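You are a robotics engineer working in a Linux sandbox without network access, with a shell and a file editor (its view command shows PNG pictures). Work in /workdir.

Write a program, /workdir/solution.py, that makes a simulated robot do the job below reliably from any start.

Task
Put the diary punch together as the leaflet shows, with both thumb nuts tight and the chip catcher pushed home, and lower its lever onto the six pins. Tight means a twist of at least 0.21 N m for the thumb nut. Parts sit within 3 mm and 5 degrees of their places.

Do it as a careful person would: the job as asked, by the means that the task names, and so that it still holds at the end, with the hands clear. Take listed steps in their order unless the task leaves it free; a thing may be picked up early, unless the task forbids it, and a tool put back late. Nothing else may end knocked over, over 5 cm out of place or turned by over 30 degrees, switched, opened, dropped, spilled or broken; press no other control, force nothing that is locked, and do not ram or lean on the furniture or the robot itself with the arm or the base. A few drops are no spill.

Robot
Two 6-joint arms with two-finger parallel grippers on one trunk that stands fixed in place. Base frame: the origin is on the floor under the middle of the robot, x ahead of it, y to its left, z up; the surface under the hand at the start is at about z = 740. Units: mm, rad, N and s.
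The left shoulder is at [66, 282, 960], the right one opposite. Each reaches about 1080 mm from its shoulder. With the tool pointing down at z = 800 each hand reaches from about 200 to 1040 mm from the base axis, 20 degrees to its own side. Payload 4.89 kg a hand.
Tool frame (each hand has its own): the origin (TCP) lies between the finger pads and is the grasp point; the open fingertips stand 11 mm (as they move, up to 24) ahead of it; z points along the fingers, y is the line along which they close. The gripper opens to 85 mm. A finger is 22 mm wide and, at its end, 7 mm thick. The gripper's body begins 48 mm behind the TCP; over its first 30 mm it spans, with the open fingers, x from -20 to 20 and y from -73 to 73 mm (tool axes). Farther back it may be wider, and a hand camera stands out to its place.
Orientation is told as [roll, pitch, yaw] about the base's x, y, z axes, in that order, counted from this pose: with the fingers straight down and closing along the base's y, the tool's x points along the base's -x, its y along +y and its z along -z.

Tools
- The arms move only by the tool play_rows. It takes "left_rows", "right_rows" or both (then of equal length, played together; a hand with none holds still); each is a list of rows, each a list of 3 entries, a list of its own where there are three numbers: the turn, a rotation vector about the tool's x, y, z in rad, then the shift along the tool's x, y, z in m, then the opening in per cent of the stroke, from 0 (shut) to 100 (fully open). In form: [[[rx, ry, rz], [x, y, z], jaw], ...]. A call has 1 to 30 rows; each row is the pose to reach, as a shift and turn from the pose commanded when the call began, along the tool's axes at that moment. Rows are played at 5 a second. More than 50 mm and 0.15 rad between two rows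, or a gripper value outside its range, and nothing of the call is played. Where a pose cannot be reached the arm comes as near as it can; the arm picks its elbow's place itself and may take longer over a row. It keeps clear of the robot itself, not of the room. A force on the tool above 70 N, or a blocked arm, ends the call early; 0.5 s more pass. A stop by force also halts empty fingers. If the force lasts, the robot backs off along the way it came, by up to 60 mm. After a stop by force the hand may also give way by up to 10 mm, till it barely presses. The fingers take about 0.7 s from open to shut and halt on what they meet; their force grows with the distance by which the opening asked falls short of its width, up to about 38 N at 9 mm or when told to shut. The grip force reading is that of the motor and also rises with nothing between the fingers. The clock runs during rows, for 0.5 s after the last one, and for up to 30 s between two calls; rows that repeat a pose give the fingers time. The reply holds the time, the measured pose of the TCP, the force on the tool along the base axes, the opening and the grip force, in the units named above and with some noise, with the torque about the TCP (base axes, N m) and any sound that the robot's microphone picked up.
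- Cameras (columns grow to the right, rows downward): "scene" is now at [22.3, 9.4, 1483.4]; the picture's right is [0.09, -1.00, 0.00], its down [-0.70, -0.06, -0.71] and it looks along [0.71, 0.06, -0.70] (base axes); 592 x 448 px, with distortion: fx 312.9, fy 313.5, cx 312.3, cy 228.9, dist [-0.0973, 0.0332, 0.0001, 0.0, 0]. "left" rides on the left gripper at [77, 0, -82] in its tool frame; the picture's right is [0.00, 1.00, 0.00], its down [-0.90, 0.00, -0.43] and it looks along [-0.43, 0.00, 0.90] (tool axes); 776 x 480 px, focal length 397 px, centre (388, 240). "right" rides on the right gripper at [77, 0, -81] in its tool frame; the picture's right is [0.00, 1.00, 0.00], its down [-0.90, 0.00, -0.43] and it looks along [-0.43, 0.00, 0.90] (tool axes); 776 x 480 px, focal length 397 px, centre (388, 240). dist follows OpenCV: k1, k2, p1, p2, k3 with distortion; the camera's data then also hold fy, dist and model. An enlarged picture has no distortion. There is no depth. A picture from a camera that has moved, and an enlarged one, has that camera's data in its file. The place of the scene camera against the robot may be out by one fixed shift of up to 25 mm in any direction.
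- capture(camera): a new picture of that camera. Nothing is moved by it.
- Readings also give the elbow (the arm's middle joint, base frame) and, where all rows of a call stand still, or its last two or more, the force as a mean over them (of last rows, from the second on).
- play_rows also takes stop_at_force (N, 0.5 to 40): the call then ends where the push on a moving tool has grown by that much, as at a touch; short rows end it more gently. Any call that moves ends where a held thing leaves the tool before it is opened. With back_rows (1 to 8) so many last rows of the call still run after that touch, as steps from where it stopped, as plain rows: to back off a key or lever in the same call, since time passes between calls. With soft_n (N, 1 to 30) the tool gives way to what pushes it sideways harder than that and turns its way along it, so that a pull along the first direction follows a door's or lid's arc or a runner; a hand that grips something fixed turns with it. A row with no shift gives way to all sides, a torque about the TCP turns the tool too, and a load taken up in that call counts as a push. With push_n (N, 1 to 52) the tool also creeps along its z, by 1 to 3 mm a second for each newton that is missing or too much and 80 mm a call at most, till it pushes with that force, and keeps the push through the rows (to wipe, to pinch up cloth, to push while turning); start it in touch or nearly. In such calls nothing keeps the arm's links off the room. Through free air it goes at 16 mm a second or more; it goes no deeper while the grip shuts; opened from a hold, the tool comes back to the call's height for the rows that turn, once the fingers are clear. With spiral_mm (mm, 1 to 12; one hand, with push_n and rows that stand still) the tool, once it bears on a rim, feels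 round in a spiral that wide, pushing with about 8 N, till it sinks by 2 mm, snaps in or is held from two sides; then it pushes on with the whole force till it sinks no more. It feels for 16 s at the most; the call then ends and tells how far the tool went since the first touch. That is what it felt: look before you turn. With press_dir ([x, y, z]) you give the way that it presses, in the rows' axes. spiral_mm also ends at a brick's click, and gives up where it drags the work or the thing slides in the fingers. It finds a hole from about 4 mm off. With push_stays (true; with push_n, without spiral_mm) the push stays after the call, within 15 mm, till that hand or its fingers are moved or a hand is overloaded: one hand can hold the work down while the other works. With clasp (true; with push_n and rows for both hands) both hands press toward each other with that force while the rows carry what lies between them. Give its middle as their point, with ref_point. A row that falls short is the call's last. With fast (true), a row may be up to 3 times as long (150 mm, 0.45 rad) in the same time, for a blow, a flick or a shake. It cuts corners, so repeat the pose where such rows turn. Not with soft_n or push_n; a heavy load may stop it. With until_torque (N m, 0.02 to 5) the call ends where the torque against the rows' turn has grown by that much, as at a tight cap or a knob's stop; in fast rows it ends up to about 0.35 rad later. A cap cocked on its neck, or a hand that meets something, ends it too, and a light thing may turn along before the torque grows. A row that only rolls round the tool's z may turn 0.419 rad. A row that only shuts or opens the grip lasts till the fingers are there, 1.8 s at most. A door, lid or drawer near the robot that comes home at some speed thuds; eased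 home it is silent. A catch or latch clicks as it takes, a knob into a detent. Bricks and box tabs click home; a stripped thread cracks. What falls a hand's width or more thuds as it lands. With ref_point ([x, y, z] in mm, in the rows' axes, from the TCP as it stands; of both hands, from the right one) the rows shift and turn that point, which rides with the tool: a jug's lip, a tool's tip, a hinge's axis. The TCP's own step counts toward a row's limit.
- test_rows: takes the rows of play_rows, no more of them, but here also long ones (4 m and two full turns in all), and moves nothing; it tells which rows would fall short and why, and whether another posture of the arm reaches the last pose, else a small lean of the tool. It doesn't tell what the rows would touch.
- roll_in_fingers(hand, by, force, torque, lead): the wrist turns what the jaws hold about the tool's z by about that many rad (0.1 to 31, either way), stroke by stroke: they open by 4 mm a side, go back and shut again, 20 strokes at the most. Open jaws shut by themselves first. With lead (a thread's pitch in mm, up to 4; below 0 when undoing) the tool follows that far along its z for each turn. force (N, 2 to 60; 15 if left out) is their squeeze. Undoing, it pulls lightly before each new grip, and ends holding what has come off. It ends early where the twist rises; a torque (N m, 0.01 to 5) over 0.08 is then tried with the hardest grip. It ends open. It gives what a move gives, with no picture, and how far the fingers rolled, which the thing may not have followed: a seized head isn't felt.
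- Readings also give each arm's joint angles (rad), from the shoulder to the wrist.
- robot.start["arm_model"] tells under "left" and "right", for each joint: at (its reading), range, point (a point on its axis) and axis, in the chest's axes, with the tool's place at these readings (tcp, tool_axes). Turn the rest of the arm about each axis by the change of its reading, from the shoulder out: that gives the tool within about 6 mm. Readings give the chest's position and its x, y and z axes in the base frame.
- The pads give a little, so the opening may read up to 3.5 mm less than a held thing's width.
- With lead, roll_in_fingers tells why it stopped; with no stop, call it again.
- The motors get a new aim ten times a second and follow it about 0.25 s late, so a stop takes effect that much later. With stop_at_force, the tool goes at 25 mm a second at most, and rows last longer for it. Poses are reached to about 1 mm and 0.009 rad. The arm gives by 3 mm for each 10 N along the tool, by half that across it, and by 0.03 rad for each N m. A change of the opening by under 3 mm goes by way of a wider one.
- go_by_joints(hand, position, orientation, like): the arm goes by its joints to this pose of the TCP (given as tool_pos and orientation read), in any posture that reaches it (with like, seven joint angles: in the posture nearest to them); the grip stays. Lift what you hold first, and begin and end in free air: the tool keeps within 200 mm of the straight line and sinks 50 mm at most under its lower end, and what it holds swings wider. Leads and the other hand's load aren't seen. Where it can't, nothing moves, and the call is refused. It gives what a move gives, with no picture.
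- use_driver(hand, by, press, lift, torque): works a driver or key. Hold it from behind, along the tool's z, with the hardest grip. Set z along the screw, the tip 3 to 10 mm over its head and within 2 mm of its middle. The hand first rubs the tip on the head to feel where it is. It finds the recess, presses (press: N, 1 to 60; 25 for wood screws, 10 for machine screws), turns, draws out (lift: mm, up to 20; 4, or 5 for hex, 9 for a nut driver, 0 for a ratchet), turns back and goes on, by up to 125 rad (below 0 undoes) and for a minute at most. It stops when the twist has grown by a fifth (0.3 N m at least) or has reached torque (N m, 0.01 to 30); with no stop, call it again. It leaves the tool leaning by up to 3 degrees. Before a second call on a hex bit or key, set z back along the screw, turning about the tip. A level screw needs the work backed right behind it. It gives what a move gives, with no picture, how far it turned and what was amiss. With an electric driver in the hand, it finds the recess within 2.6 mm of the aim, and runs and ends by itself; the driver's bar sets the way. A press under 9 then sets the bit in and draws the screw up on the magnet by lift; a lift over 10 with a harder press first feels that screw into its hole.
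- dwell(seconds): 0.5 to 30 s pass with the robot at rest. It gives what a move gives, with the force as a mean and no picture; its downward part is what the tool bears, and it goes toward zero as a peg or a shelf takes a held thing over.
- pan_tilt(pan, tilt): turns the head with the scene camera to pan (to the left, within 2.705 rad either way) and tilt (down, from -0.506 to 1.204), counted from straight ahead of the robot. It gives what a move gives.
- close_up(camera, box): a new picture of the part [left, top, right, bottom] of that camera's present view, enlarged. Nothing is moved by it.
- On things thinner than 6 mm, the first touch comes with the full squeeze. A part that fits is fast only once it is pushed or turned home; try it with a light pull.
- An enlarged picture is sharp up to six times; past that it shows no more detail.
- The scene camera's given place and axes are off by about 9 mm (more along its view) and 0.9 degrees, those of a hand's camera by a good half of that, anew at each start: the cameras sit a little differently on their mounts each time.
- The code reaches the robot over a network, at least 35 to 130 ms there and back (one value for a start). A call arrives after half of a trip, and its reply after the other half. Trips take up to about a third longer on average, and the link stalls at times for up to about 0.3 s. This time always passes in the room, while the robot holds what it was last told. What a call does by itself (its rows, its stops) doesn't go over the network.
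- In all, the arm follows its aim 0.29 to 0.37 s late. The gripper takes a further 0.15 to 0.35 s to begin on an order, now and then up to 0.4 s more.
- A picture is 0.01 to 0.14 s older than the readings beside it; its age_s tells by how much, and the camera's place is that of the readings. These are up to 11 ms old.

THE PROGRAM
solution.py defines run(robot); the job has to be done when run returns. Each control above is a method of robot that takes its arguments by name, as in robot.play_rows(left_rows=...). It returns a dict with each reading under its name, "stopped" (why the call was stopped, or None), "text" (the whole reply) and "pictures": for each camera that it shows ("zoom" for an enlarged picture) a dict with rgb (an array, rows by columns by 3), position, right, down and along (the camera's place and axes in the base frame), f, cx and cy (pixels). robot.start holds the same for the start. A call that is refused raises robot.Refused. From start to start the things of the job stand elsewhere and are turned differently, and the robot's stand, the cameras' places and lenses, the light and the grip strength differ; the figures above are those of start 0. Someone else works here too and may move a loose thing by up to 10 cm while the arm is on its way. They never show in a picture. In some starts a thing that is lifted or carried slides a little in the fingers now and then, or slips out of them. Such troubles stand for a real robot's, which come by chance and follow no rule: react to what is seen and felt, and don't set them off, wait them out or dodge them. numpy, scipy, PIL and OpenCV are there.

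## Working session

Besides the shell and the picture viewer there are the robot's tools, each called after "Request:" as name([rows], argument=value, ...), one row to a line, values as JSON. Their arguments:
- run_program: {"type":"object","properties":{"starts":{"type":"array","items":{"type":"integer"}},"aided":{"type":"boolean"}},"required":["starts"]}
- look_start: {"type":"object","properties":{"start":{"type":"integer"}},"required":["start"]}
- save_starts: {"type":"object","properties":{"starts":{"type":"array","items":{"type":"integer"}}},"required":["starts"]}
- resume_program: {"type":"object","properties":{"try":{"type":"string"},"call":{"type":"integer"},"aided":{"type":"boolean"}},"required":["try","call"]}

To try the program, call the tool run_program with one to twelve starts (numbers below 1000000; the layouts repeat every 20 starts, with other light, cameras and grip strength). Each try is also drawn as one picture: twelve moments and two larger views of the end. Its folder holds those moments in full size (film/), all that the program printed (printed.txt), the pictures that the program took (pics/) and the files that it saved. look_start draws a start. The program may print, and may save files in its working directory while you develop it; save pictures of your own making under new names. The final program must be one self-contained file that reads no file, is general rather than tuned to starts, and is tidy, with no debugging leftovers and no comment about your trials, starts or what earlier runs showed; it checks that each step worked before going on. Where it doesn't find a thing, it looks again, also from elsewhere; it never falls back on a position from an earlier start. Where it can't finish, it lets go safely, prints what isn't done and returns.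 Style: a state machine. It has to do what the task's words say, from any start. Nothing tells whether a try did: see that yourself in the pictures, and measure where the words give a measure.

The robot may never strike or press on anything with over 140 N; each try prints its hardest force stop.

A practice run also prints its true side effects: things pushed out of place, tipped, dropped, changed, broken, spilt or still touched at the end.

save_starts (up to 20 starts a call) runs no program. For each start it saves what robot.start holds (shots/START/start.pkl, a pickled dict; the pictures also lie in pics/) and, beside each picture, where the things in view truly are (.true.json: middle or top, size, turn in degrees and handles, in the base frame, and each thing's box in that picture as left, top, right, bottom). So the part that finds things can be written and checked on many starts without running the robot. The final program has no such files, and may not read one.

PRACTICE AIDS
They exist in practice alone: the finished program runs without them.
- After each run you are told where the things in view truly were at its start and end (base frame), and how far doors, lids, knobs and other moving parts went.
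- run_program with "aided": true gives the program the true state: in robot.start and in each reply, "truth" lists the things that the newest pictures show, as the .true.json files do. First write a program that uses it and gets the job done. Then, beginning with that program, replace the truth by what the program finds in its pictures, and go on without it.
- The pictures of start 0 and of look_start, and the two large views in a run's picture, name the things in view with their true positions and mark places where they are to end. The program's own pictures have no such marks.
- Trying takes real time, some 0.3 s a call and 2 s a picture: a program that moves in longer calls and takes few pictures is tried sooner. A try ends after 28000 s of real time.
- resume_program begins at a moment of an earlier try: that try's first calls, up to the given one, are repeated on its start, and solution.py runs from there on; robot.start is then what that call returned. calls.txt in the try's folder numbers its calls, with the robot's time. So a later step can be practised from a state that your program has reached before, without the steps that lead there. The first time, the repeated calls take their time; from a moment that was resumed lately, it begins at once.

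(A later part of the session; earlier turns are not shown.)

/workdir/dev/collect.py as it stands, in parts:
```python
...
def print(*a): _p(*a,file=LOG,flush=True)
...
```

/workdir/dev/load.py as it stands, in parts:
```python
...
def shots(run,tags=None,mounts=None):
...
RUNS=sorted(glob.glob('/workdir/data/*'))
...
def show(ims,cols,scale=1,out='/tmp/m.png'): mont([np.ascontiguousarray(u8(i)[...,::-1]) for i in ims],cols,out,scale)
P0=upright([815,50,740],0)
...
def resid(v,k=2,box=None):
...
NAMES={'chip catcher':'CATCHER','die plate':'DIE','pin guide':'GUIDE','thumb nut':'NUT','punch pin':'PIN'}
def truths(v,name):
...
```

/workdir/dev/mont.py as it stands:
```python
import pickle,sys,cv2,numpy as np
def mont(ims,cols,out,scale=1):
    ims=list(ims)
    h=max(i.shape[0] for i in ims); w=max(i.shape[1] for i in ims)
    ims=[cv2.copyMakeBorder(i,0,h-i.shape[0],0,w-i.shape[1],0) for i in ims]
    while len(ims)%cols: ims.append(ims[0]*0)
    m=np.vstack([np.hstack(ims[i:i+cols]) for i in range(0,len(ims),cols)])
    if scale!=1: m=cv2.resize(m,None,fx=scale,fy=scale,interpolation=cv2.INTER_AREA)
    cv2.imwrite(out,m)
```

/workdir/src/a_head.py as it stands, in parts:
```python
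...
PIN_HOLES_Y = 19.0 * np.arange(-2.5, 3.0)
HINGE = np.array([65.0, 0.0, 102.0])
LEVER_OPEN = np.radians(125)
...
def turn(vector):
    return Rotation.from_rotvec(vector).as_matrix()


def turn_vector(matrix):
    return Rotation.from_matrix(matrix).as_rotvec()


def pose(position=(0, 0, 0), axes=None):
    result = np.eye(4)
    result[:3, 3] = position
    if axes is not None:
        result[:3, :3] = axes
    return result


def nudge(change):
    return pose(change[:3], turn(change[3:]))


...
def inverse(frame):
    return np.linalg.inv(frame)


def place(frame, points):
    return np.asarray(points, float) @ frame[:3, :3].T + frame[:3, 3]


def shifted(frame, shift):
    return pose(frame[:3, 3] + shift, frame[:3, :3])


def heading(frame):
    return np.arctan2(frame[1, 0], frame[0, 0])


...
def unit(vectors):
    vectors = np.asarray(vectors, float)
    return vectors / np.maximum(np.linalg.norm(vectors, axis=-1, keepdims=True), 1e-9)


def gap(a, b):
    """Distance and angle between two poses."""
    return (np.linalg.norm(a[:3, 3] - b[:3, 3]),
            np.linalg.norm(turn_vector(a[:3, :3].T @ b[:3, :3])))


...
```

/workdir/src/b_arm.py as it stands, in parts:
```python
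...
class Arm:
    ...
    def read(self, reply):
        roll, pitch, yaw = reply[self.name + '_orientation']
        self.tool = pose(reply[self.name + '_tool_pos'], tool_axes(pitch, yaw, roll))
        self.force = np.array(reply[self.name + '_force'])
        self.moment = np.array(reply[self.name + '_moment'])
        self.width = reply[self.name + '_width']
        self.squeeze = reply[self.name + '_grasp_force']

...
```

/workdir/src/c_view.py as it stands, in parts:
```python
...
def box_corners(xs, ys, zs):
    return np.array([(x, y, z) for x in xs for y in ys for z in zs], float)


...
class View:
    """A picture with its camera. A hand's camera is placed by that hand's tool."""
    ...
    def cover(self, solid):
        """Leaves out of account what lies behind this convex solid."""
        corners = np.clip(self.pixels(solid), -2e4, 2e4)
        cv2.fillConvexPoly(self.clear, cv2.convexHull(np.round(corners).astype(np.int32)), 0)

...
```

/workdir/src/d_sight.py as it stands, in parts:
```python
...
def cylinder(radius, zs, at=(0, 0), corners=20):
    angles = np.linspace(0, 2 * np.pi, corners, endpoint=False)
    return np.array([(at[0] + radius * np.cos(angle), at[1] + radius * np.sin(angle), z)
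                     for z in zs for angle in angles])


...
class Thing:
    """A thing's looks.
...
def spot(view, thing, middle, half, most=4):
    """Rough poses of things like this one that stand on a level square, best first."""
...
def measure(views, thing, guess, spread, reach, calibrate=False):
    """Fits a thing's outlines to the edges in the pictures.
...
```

```bash
cd /workdir; cat > dev/t_hand.py <<'E'
exec(open('/workdir/dev/load.py').read())
rng=np.random.default_rng(0); ims=[]
HP=Thing('pin',PIN.outlines+[([cylinder(3,(0,15)),cylinder(4.6,(17,35))],None)],30,[0],1)
for name,tag in (('chip catcher','carried chip'),('die plate','carried die'),('pin guide','carried pin g'),('thumb nut','carried th'),('punch pin','carried punch'),('punch pin','gripped punch')):
    th=globals()[NAMES[name]]; E=[];E2=[]
    if th is PIN: th=HP
    for run in RUNS:
        for v in shots(run,[tag]):
            ts=truths(v,name)
            if not ts: continue
            T=min(ts,key=lambda T:gap(T,v.arm.tool)[0])
            # frame with its y along the closing axis, origin between the pads
            A=v.arm.tool; y=unit(A[:3,1]*[1,1,0]); Gs=pose(A[:3,3]+15*A[:3,2],np.array([np.cross(y,Z),y,Z]).T)
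            if th in(NUT,HP): T=pose(T[:3,3],Gs[:3,:3])
            rel=inverse(Gs)@T; rel[1,3]=0; T=Gs@rel
            t2=Thing(th.name,[([place(rel,s) for s in sol],sh) for sol,sh in th.outlines],0,[0],1)
            for k in range(3):
                d=np.zeros(6) if k==0 else rng.normal(size=6)*[1.5,0,2.5,0,.05,0]
                s=measure([v],t2,Gs@nudge(d),(2,.3,2,.005,.06,.005) if k==0 else (3,.3,3,.005,.1,.005),6)
                F=s.frame@rel; e=inverse(Gs)[:3,:3]@(F[:3,3]-T[:3,3]); (E2 if k else E).append([*e,np.degrees(turn_vector((inverse(Gs)@s.frame)[:3,:3])[1]),*s.support])
                if k==0 and th is HP and len(E)%3==0: ims.append(resid(v,1)[:,240:540])
    E=np.array(E);E2=np.array(E2); print(tag,len(E),'\n  mean',E.mean(0),'sd',E.std(0),'min',E.min(0)[4:],'\n  from off: med',np.median(E2,0)[:4],'p90',np.percentile(np.abs(E2-E.mean(0)),90,axis=0)[:4])
show(ims[:6],6)
E
python3 dev/t_hand.py
```

```text
carried chip 14 
  mean [ 0.53  0.03  0.12 -0.12  0.98] sd [0.34 0.08 0.39 0.2  0.01] min [0.97] 
  from off: med [ 0.65  0.02  0.16 -0.2 ] p90 [0.6  0.12 0.69 0.47]
carried die 14 
  mean [-0.15  0.09  0.58 -0.02  0.76  0.99] sd [0.38 0.1  0.56 0.06 0.07 0.02] min [0.65 0.91] 
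  from off: med [-0.11  0.05  0.51 -0.02] p90 [0.58 0.15 0.93 0.09]
carried pin g 14 
  mean [-0.28  0.06  0.82 -0.16  0.92  1.  ] sd [0.34 0.1  0.6  0.18 0.05 0.  ] min [0.85 0.99] 
  from off: med [-0.34  0.03  0.9  -0.2 ] p90 [0.66 0.14 1.08 0.28]
carried th 21 
  mean [-0.48  0.04  0.72  0.57  0.95  0.95] sd [0.35 0.11 0.46 0.45 0.03 0.03] min [0.86 0.87] 
  from off: med [-0.65  0.04  0.71  0.66] p90 [0.58 0.19 0.68 0.86]
carried punch 12 
  mean [ 1.07 -0.08  0.19 -0.85  0.92  0.82  0.65] sd [0.32 0.23 0.34 0.23 0.06 0.05 0.04] min [0.8  0.75 0.54] 
  from off: med [ 0.92 -0.14  0.19 -0.92] p90 [1.22 0.37 0.65 0.89]
gripped punch 12 
  mean [-0.38 -0.04  0.6   0.3   0.96  0.88  0.34] sd [0.46 0.06 0.11 0.5  0.07 0.06 0.05] min [0.74 0.72 0.26] 
  from off: med [-1.71 -0.06  0.58  0.73] p90 [8.46 0.11 3.85 8.65]
```

View /tmp/m.png

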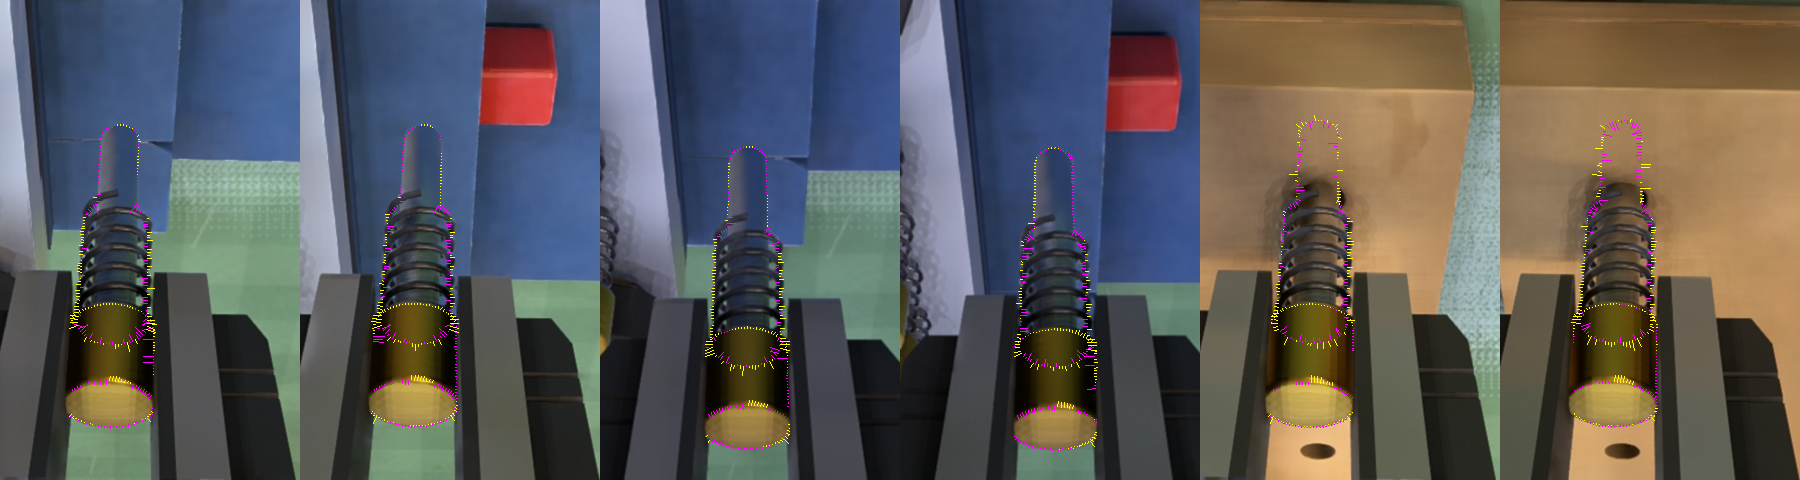

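```bash
cd /workdir; export OMP_NUM_THREADS=1; cat > /tmp/t.py <<'E'
exec(open('/workdir/dev/load.py').read())
R=[]
for s in range(20):
    st=pickle.load(open(f'/workdir/shots/{s}/start.pkl','rb')); v=View(st['pictures']['scene']); spot.scores.clear()
    c=spot(v,PUNCH,np.array([750,0,740.]),480,2); R.append([*(c[0][:2,3]-[815,50]),np.degrees(heading(c[0])),*(spot.scores+[0])[:2]])
print(np.percentile(R,[0,50,100],axis=0))
ims=[]
for name,tag,seat in (('chip catcher','placed chip',(-8,0,6)),('die plate','placed die',(0,0,36)),('pin guide','placed pin g',(0,0,45)),('thumb nut','tight',None),('punch pin','placed pin',None),('punch pin','all pins',None)):
    th=globals()[NAMES[name]]; E=[]
    for run in RUNS:
        vs=[v for v in shots(run,[tag]) if v.tag==tag or 'pin' not in name[-3:]]
        for k,v in enumerate(vs):
            if th is CATCHER:
                for b in (box_corners((-46,80),(-96,96),(29,36)),box_corners((-46,80),(61,96),(6,36)),box_corners((-46,80),(-96,-61),(6,36))): v.cover(place(P0,b))
            seats=[seat] if seat else [(0,78 if v.cam=='left' else -78,65)] if th is NUT else [(0,y,48.5) for y in (PIN_HOLES_Y if 'all' in tag else PIN_HOLES_Y[::-1][k:k+1])]
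            for st in seats:
                T=shifted(P0,np.array(st)+[0,-.3,0]); s=measure([v],th,T,(.3,.3,4,0,0,0) if not seat else (3,3,3 if th is not CATCHER else .3,0,0,.02),4); E.append([*(s.frame[:3,3]-T[:3,3]),*s.support])
            if run.endswith('start5') and k in(0,) : ims.append(resid(v,1))
    print(tag,len(E)); print(np.percentile(E,[0,50,100],axis=0))
def lever(a): return P0@pose(HINGE,turn(Y*a))
H=Thing('lever',[([cylinder(11,(140,200))@turn(-Y*np.pi/2).T],blackness)],0,[0],1)
for run in ('015_start4','015_start5'):
  for v in shots(run,['lever']):
    T=lever(0 if 'down' in v.tag else LEVER_OPEN); s=measure([v],H,T,(.5,.5,.5,0,.05,0),8); d=inverse(T)@s.frame; print(v.tag,d[:3,3],np.degrees(turn_vector(d[:3,:3])),s.support)
    if run.endswith('5') and 'caged' not in v.tag: ims.append(resid(v,1))
show(ims,3,.7)
E
python3 /tmp/t.py
```

```text
[[-53.   -26.     0.     0.86   0.69]
 [-15.    -6.     0.     0.88   0.71]
 [ 31.    22.     3.     0.9    0.75]]
placed chip 14
[[-0.75 -0.94 -0.    0.97]
 [-0.39  0.21  0.01  0.99]
 [ 0.43  1.07  0.02  1.  ]]
placed die 14
[[-1.63 -0.65  0.15  0.27  0.53]
 [-0.2   0.11  0.82  0.91  0.97]
 [ 0.72  1.03  1.85  0.95  0.98]]
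placed pin g 14
[[-1.05 -0.59  0.2   0.84  1.  ]
 [-0.53  0.13  0.84  0.87  1.  ]
 [ 0.31  0.98  1.9   0.89  1.  ]]
tight 17
[[-0.1  -0.18 -0.57  0.76  0.51]
 [ 0.    0.02  0.14  0.84  0.97]
 [ 0.08  0.38  1.76  0.95  1.  ]]
placed pin 12
[[0.   0.01 0.52 0.61 0.74]
 [0.12 0.01 1.   0.91 0.96]
 [0.36 0.02 2.02 1.   1.  ]]
all pins 12
[[-0.07 -0.02  0.58  0.52  0.67]
 [ 0.    0.19  1.14  0.93  0.92]
 [ 0.07  0.26  1.32  1.    1.  ]]
lever [-0.1   0.09 -0.  ] [0.   0.04 0.  ] [np.float64(0.9666666666666667)]
lever near [-0.23  0.25  0.1 ] [0.   0.41 0.  ] [np.float64(0.824)]
lever caged [-0.16  0.28  0.09] [0.   0.27 0.  ] [np.float64(0.8170731707317073)]
lever down [0.23 0.43 0.01] [0.   0.14 0.  ] [np.float64(0.8541666666666666)]
lever [ 0.01 -0.18 -0.  ] [0.   0.06 0.  ] [np.float64(0.9166666666666666)]
lever near [-0.06  0.12  0.09] [0.   0.25 0.  ] [np.float64(0.825)]
lever caged [-0.03  0.01  0.05] [0.   0.24 0.  ] [np.float64(0.7478260869565218)]
lever down [0.22 0.09 0.01] [0.   0.03 0.  ] [np.float64(0.8709677419354839)]
```

View /tmp/m.png

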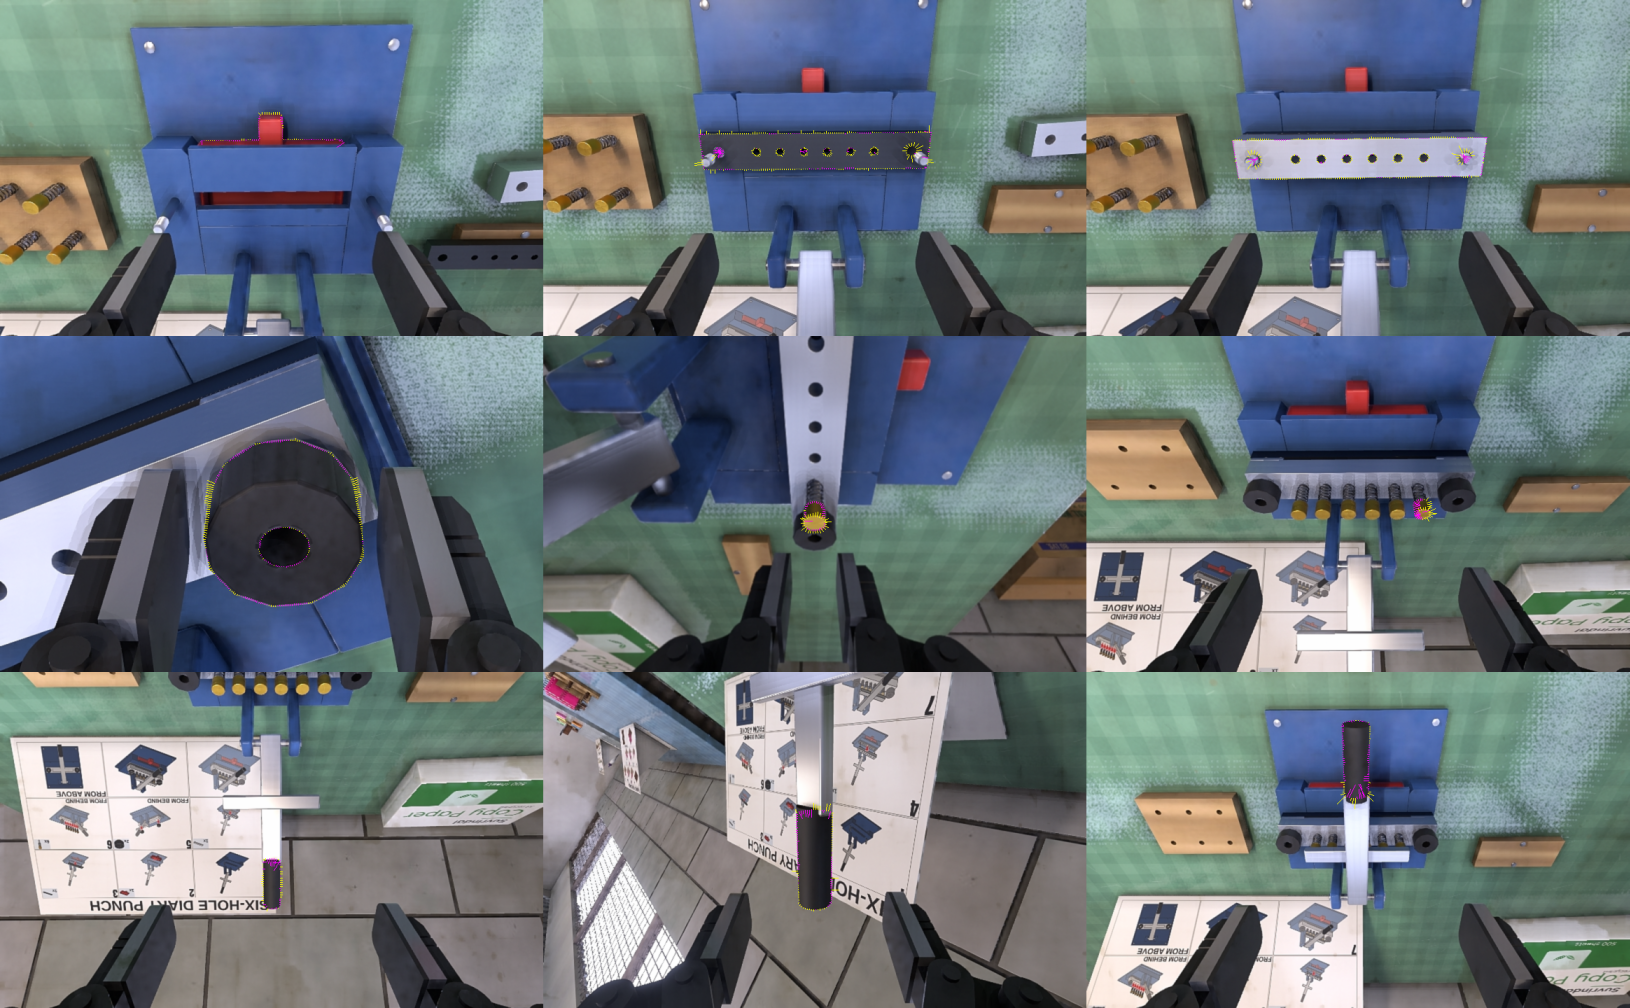

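```bash
cd /workdir && ls -la . src dev data && cat src/a_head.py src/b_arm.py
```

```text
.:
total 56
drwxr-xr-x 10 agent agent  4096 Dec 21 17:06 .
drwxr-xr-x 22 root  root   4096 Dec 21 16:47 ..
drwxr-xr-x  2 agent agent  4096 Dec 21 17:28 __pycache__
drwxr-xr-x 16 agent agent  4096 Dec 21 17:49 data
drwxr-xr-x  2 agent agent  4096 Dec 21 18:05 dev
drwxr-xr-x  2 agent agent  4096 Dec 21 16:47 pics
drwxr-xr-x 32 agent agent  4096 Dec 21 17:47 runs
drwxr-xr-x 22 agent agent  4096 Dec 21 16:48 shots
-rw-r--r--  1 agent agent 14413 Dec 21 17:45 solution.py
drwxr-xr-x  2 agent agent  4096 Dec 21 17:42 src
drwxr-xr-x  3 agent agent  4096 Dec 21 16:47 start0

data:
total 64
drwxr-xr-x 16 agent agent 4096 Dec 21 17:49 .
drwxr-xr-x 10 agent agent 4096 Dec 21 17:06 ..
drwxr-xr-x  4 agent agent 4096 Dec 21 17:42 015_start2
drwxr-xr-x  4 agent agent 4096 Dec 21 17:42 015_start3
drwxr-xr-x  4 agent agent 4096 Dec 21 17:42 015_start4
drwxr-xr-x  4 agent agent 4096 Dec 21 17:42 015_start5
drwxr-xr-x  4 agent agent 4096 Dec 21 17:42 018_start10
drwxr-xr-x  4 agent agent 4096 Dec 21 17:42 018_start11
drwxr-xr-x  4 agent agent 4096 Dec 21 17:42 018_start12
drwxr-xr-x  4 agent agent 4096 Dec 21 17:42 018_start13
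drwxr-xr-x  4 agent agent 4096 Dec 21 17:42 018_start14
drwxr-xr-x  4 agent agent 4096 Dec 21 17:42 018_start15
drwxr-xr-x  4 agent agent 4096 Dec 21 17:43 018_start6
drwxr-xr-x  4 agent agent 4096 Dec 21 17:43 018_start7
drwxr-xr-x  4 agent agent 4096 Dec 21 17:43 018_start8
drwxr-xr-x  4 agent agent 4096 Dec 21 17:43 018_start9

dev:
total 84
drwxr-xr-x  2 agent agent  4096 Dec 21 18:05 .
drwxr-xr-x 10 agent agent  4096 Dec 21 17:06 ..
-rw-r--r--  1 agent agent   176 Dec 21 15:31 c_left0.npy
-rw-r--r--  1 agent agent 10718 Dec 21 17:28 collect.py
-rw-r--r--  1 agent agent   656 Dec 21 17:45 exp.py
-rw-r--r--  1 agent agent   991 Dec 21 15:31 geo.py
-rw-r--r--  1 agent agent  1469 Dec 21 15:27 lib0.py
-rw-r--r--  1 agent agent  2260 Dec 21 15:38 lib1.py
-rw-r--r--  1 agent agent  3242 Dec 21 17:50 load.py
-rw-r--r--  1 agent agent   458 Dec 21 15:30 mont.py
-rw-r--r--  1 agent agent    95 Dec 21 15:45 pr.sh
-rw-r--r--  1 agent agent  1208 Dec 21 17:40 reach.py
-rw-r--r--  1 agent agent   541 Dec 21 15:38 show.py
-rw-r--r--  1 agent agent   562 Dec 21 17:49 t_cal.py
-rw-r--r--  1 agent agent   669 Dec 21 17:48 t_cal2.py
-rw-r--r--  1 agent agent  2947 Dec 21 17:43 t_dims.py
-rw-r--r--  1 agent agent  2039 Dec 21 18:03 t_find.py
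-rw-r--r--  1 agent agent  1697 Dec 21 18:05 t_hand.py
-rw-r--r--  1 agent agent  3227 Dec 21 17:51 t_pdims.py

src:
total 36
drwxr-xr-x  2 agent agent  4096 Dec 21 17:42 .
drwxr-xr-x 10 agent agent  4096 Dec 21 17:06 ..
-rw-r--r--  1 agent agent  3248 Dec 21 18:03 a_head.py
-rw-r--r--  1 agent agent  7067 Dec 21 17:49 b_arm.py
-rw-r--r--  1 agent agent  3326 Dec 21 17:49 c_view.py
-rw-r--r--  1 agent agent 11363 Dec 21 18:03 d_sight.py
"""Puts the six-hole diary punch together as its leaflet shows.

Order: chip catcher, die plate, pin guide, two thumb nuts, six pins, lever.
Lengths are in mm, angles in rad, forces in N. Poses are 4 x 4 matrices in the
base frame. The punch's own frame lies on the table midway between its studs,
with x towards the lever's hinge and y along the row of holes.
"""
from dataclasses import dataclass

import cv2
import numpy as np
from scipy import fft
from scipy.spatial.transform import Rotation

TABLE_Z = 740.0                 # rough; measured once the punch is in view

# The punch, in its own frame.
PLATE_TOP = 6.0
BLOCK_TOP = 36.0
TUNNEL_MOUTH = -45.0
STUD_Y = 78.0
STUD_TOP = 73.0
PIN_HOLES_Y = 19.0 * np.arange(-2.5, 3.0)
HINGE = np.array([65.0, 0.0, 102.0])
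LEVER_OPEN = np.radians(125)
HANDLE_RADIUS = 168.0

# The parts. Each has its origin in the middle of its underside.
DIE_THICK = 9.0
GUIDE_THICK = 20.0
GUIDE_TOP = BLOCK_TOP + DIE_THICK + GUIDE_THICK
CATCHER_HOME = -8.0
NUT_HEIGHT = 18.0
NUT_PITCH = 1.25
PIN_LENGTH = 47.0
PIN_HEAD = 12.0
PIN_IN_RACK = 5.0
PIN_SEAT = GUIDE_TOP - 16.5

TIGHT = 0.21                    # N m
TIGHTEN_TO = 0.32

# The gripper.
STROKE = 85.0
FINGERTIP = 24.0                # ahead of the TCP when nearly shut
CAMERA_AT = np.array([77.0, 0.0, -82.0])
MOUNT_SPREAD = (4, 4, 7, 0.012, 0.012, 0.012)
SHADE_NOISE = 3.0
CARRY_HEIGHT = 170.0            # of the TCP over the table

X, Y, Z = np.eye(3)


class Setback(Exception):
    """A step went wrong in a way that another attempt may mend."""


# --------------------------------------------------------------------------
# Poses
# --------------------------------------------------------------------------

def turn(vector):
    return Rotation.from_rotvec(vector).as_matrix()


def turn_vector(matrix):
    return Rotation.from_matrix(matrix).as_rotvec()


def pose(position=(0, 0, 0), axes=None):
    result = np.eye(4)
    result[:3, 3] = position
    if axes is not None:
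        result[:3, :3] = axes
    return result


def nudge(change):
    return pose(change[:3], turn(change[3:]))


def upright(position, yaw):
    return pose(position, turn(Z * yaw))


def tool_axes(pitch=0.0, yaw=0.0, roll=0.0):
    """Axes of a tool that is turned from pointing straight down."""
    return Rotation.from_euler('xyz', [roll, pitch, yaw]).as_matrix() @ np.diag([-1.0, 1.0, -1.0])


def inverse(frame):
    return np.linalg.inv(frame)


def place(frame, points):
    return np.asarray(points, float) @ frame[:3, :3].T + frame[:3, 3]


def shifted(frame, shift):
    return pose(frame[:3, 3] + shift, frame[:3, :3])


def heading(frame):
    return np.arctan2(frame[1, 0], frame[0, 0])


def wrapped(angle):
    return (angle + np.pi) % (2 * np.pi) - np.pi


def unit(vectors):
    vectors = np.asarray(vectors, float)
    return vectors / np.maximum(np.linalg.norm(vectors, axis=-1, keepdims=True), 1e-9)


def gap(a, b):
    """Distance and angle between two poses."""
    return (np.linalg.norm(a[:3, 3] - b[:3, 3]),
            np.linalg.norm(turn_vector(a[:3, :3].T @ b[:3, :3])))


def blend(a, b, share):
    swing = turn_vector(a[:3, :3].T @ b[:3, :3])
    return pose(a[:3, 3] + share * (b[:3, 3] - a[:3, 3]), a[:3, :3] @ turn(share * swing))


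# --------------------------------------------------------------------------
# Arms
# --------------------------------------------------------------------------

class Arm:
    """One arm. Rows count from the commanded pose, so that pose is tracked as `aim`."""

    def __init__(self, robot, name):
        self.robot = robot
        self.name = name
        self.side = 1 if name == 'left' else -1
        self.read(robot.start)
        self.lens = robot.start['pictures'][name]
        self.mount = inverse(self.tool) @ given_pose(self.lens)
        self.opening = min(self.width, STROKE)
        self.take_aim_from_reading()
        self.measure_links(robot.start)

    def read(self, reply):
        roll, pitch, yaw = reply[self.name + '_orientation']
        self.tool = pose(reply[self.name + '_tool_pos'], tool_axes(pitch, yaw, roll))
        self.force = np.array(reply[self.name + '_force'])
        self.moment = np.array(reply[self.name + '_moment'])
        self.width = reply[self.name + '_width']
        self.squeeze = reply[self.name + '_grasp_force']

    def take_aim_from_reading(self):
        self.aim = self.tool.copy()
        self.readings = 1

    def measure_links(self, start):
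        model = start['arm_model'][self.name]
        chest = pose(start['chest position'], np.array(start['chest axes']).T)
        joints = place(chest, model['point'])
        across = unit(chest[:3, :3] @ model['axis'][1])
        tcp = place(chest, model['tcp'])
        along = chest[:3, :3] @ model['tool_axes'][2]

        def in_plane(vector):
            return np.linalg.norm(vector - across * (vector @ across))

        self.shoulder = joints[0]
        self.span = in_plane(joints[3] - joints[1]) + in_plane(joints[4] - joints[3])
        self.hand_length = (tcp - joints[5]) @ along
        wrist = tcp - self.hand_length * along
        self.wrist_length = np.linalg.norm(wrist - joints[5])
        self.wrist_offset = (wrist - joints[0]) @ across

    def spare_reach(self, tool):
        """How far the elbow is from being stretched out with the tool at this pose."""
        wrist = tool[:3, 3] - self.hand_length * tool[:3, 2] - self.shoulder
        distance = max(np.hypot(wrist[0], wrist[1]), 2 * abs(self.wrist_offset))
        bearing = np.arctan2(wrist[1], wrist[0]) - np.arcsin(self.wrist_offset / distance)
        across = turn(Z * bearing) @ Y
        forearm_end = (wrist - self.wrist_offset * across
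                       + self.wrist_length * unit(np.cross(across, tool[:3, 2])))
        return self.span - np.linalg.norm(forearm_end)

    def play(self, poses, **options):
        """Plays one call. Returns why it was stopped, or None."""
        start, back = self.aim, inverse(self.aim)
        rows = []
        for target in poses:
            step = back @ target
            rows.append([turn_vector(step[:3, :3]).tolist(), (step[:3, 3] / 1000).tolist(),
                         float(100 * self.opening / STROKE)])
        reply = self.robot.play_rows(**{self.name + '_rows': rows}, **options)
        self.read(reply)
        stopped = reply['stopped']
        if stopped and "row's line" in stopped:
            self.aim = min((blend(a, b, share) for a, b in zip([start] + poses, poses)
                            for share in np.linspace(0, 1, 11)),
                           key=lambda on_line: np.dot(gap(on_line, self.tool), (1, 100)))
        elif stopped or 'push_n' in options:
            self.take_aim_from_reading()
        else:
            self.aim = poses[-1]
        if stopped and 'left the tool' in stopped:
            raise Setback('the part slipped out of the fingers')
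        if stopped and not options:
            raise Setback('the %s arm was stopped: %s' % (self.name, stopped))
        return stopped

    def rows_to(self, targets, step, swing):
        poses, last = [], self.aim
        for target in targets:
            distance, angle = gap(last, target)
            count = int(np.ceil(max(distance / step, angle / swing, 1e-3)))
            poses += [blend(last, target, (k + 1) / count) for k in range(count)]
            last = target
        return poses

    def move(self, *targets, step=35.0, swing=0.13, rest=2, free=True):
        """Moves through the poses in straight lines. `free`: the tool ends touching nothing."""
        poses = self.rows_to(targets, step, swing) + [targets[-1]] * rest
        for first in range(0, len(poses), 30):
            self.play(poses[first:first + 30])
        if free and rest >= 2:
            distance, angle = gap(self.aim, self.tool)
            if distance > 12 or angle > 0.08:
                self.take_aim_from_reading()
                raise Setback('the %s arm fell short of a pose' % self.name)
            self.readings += 1
            self.aim = blend(self.aim, self.tool, max(0.15, 1 / self.readings))

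    def settle(self, target, point=(0, 0, 0), within=0.4):
        """Nudges the tool until a point that rides with it stands over its target."""
        for _ in range(4):
            miss = place(target, point) - place(self.tool, point)
            twist = turn_vector(target[:3, :3] @ self.tool[:3, :3].T)
            if np.hypot(miss[0], miss[1]) < within and abs(twist[2]) < 0.005:
                return
            nudged = pose(self.aim[:3, 3], turn(0.6 * twist) @ self.aim[:3, :3])
            nudged = shifted(nudged, place(self.aim, point) + 0.7 * miss - place(nudged, point))
            self.move(nudged, rest=1)

    def feel(self, shift, force, step=5.0):
        """Moves straight by `shift` till something pushes back. Tells whether it did."""
        poses = self.rows_to([shifted(self.aim, shift)], step, 0.1)
        return any(self.play(poses[first:first + 30], stop_at_force=force)
                   for first in range(0, len(poses), 30))

    def search_hole(self, force, radius):
        """Feels round in a spiral, pressing straight down."""
        down = self.aim[:3, :3].T @ -Z
        self.play([self.aim] * 2, push_n=force, spiral_mm=radius, press_dir=down.tolist())

    def grip(self, opening):
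        self.opening = opening
        self.play([self.aim] * 2)

    def dwell(self, seconds):
        self.read(self.robot.dwell(seconds=seconds))

    def look(self, around=None):
        """A picture from the hand's camera; enlarged to just show the points `around`."""
        if around is None:
            return View(self.robot.capture(camera=self.name)['pictures'][self.name], self)
        rows, columns = self.lens['rgb'].shape[:2]
        seen = place(inverse(self.tool @ self.mount), around)
        pixels = seen[:, :2] / seen[:, 2:] * self.lens['f'] + (self.lens['cx'], self.lens['cy'])
        low, high = pixels.min(0), pixels.max(0)
        size = np.array([columns, rows]) * np.clip(max((high - low) / (columns, rows)), 0.2, 1)
        corner = np.clip((low + high - size) / 2, 0, (columns, rows) - size)
        box = [int(value) for value in (*corner, *(corner + size))]
        return View(self.robot.close_up(camera=self.name, box=box)['pictures']['zoom'], self)
```

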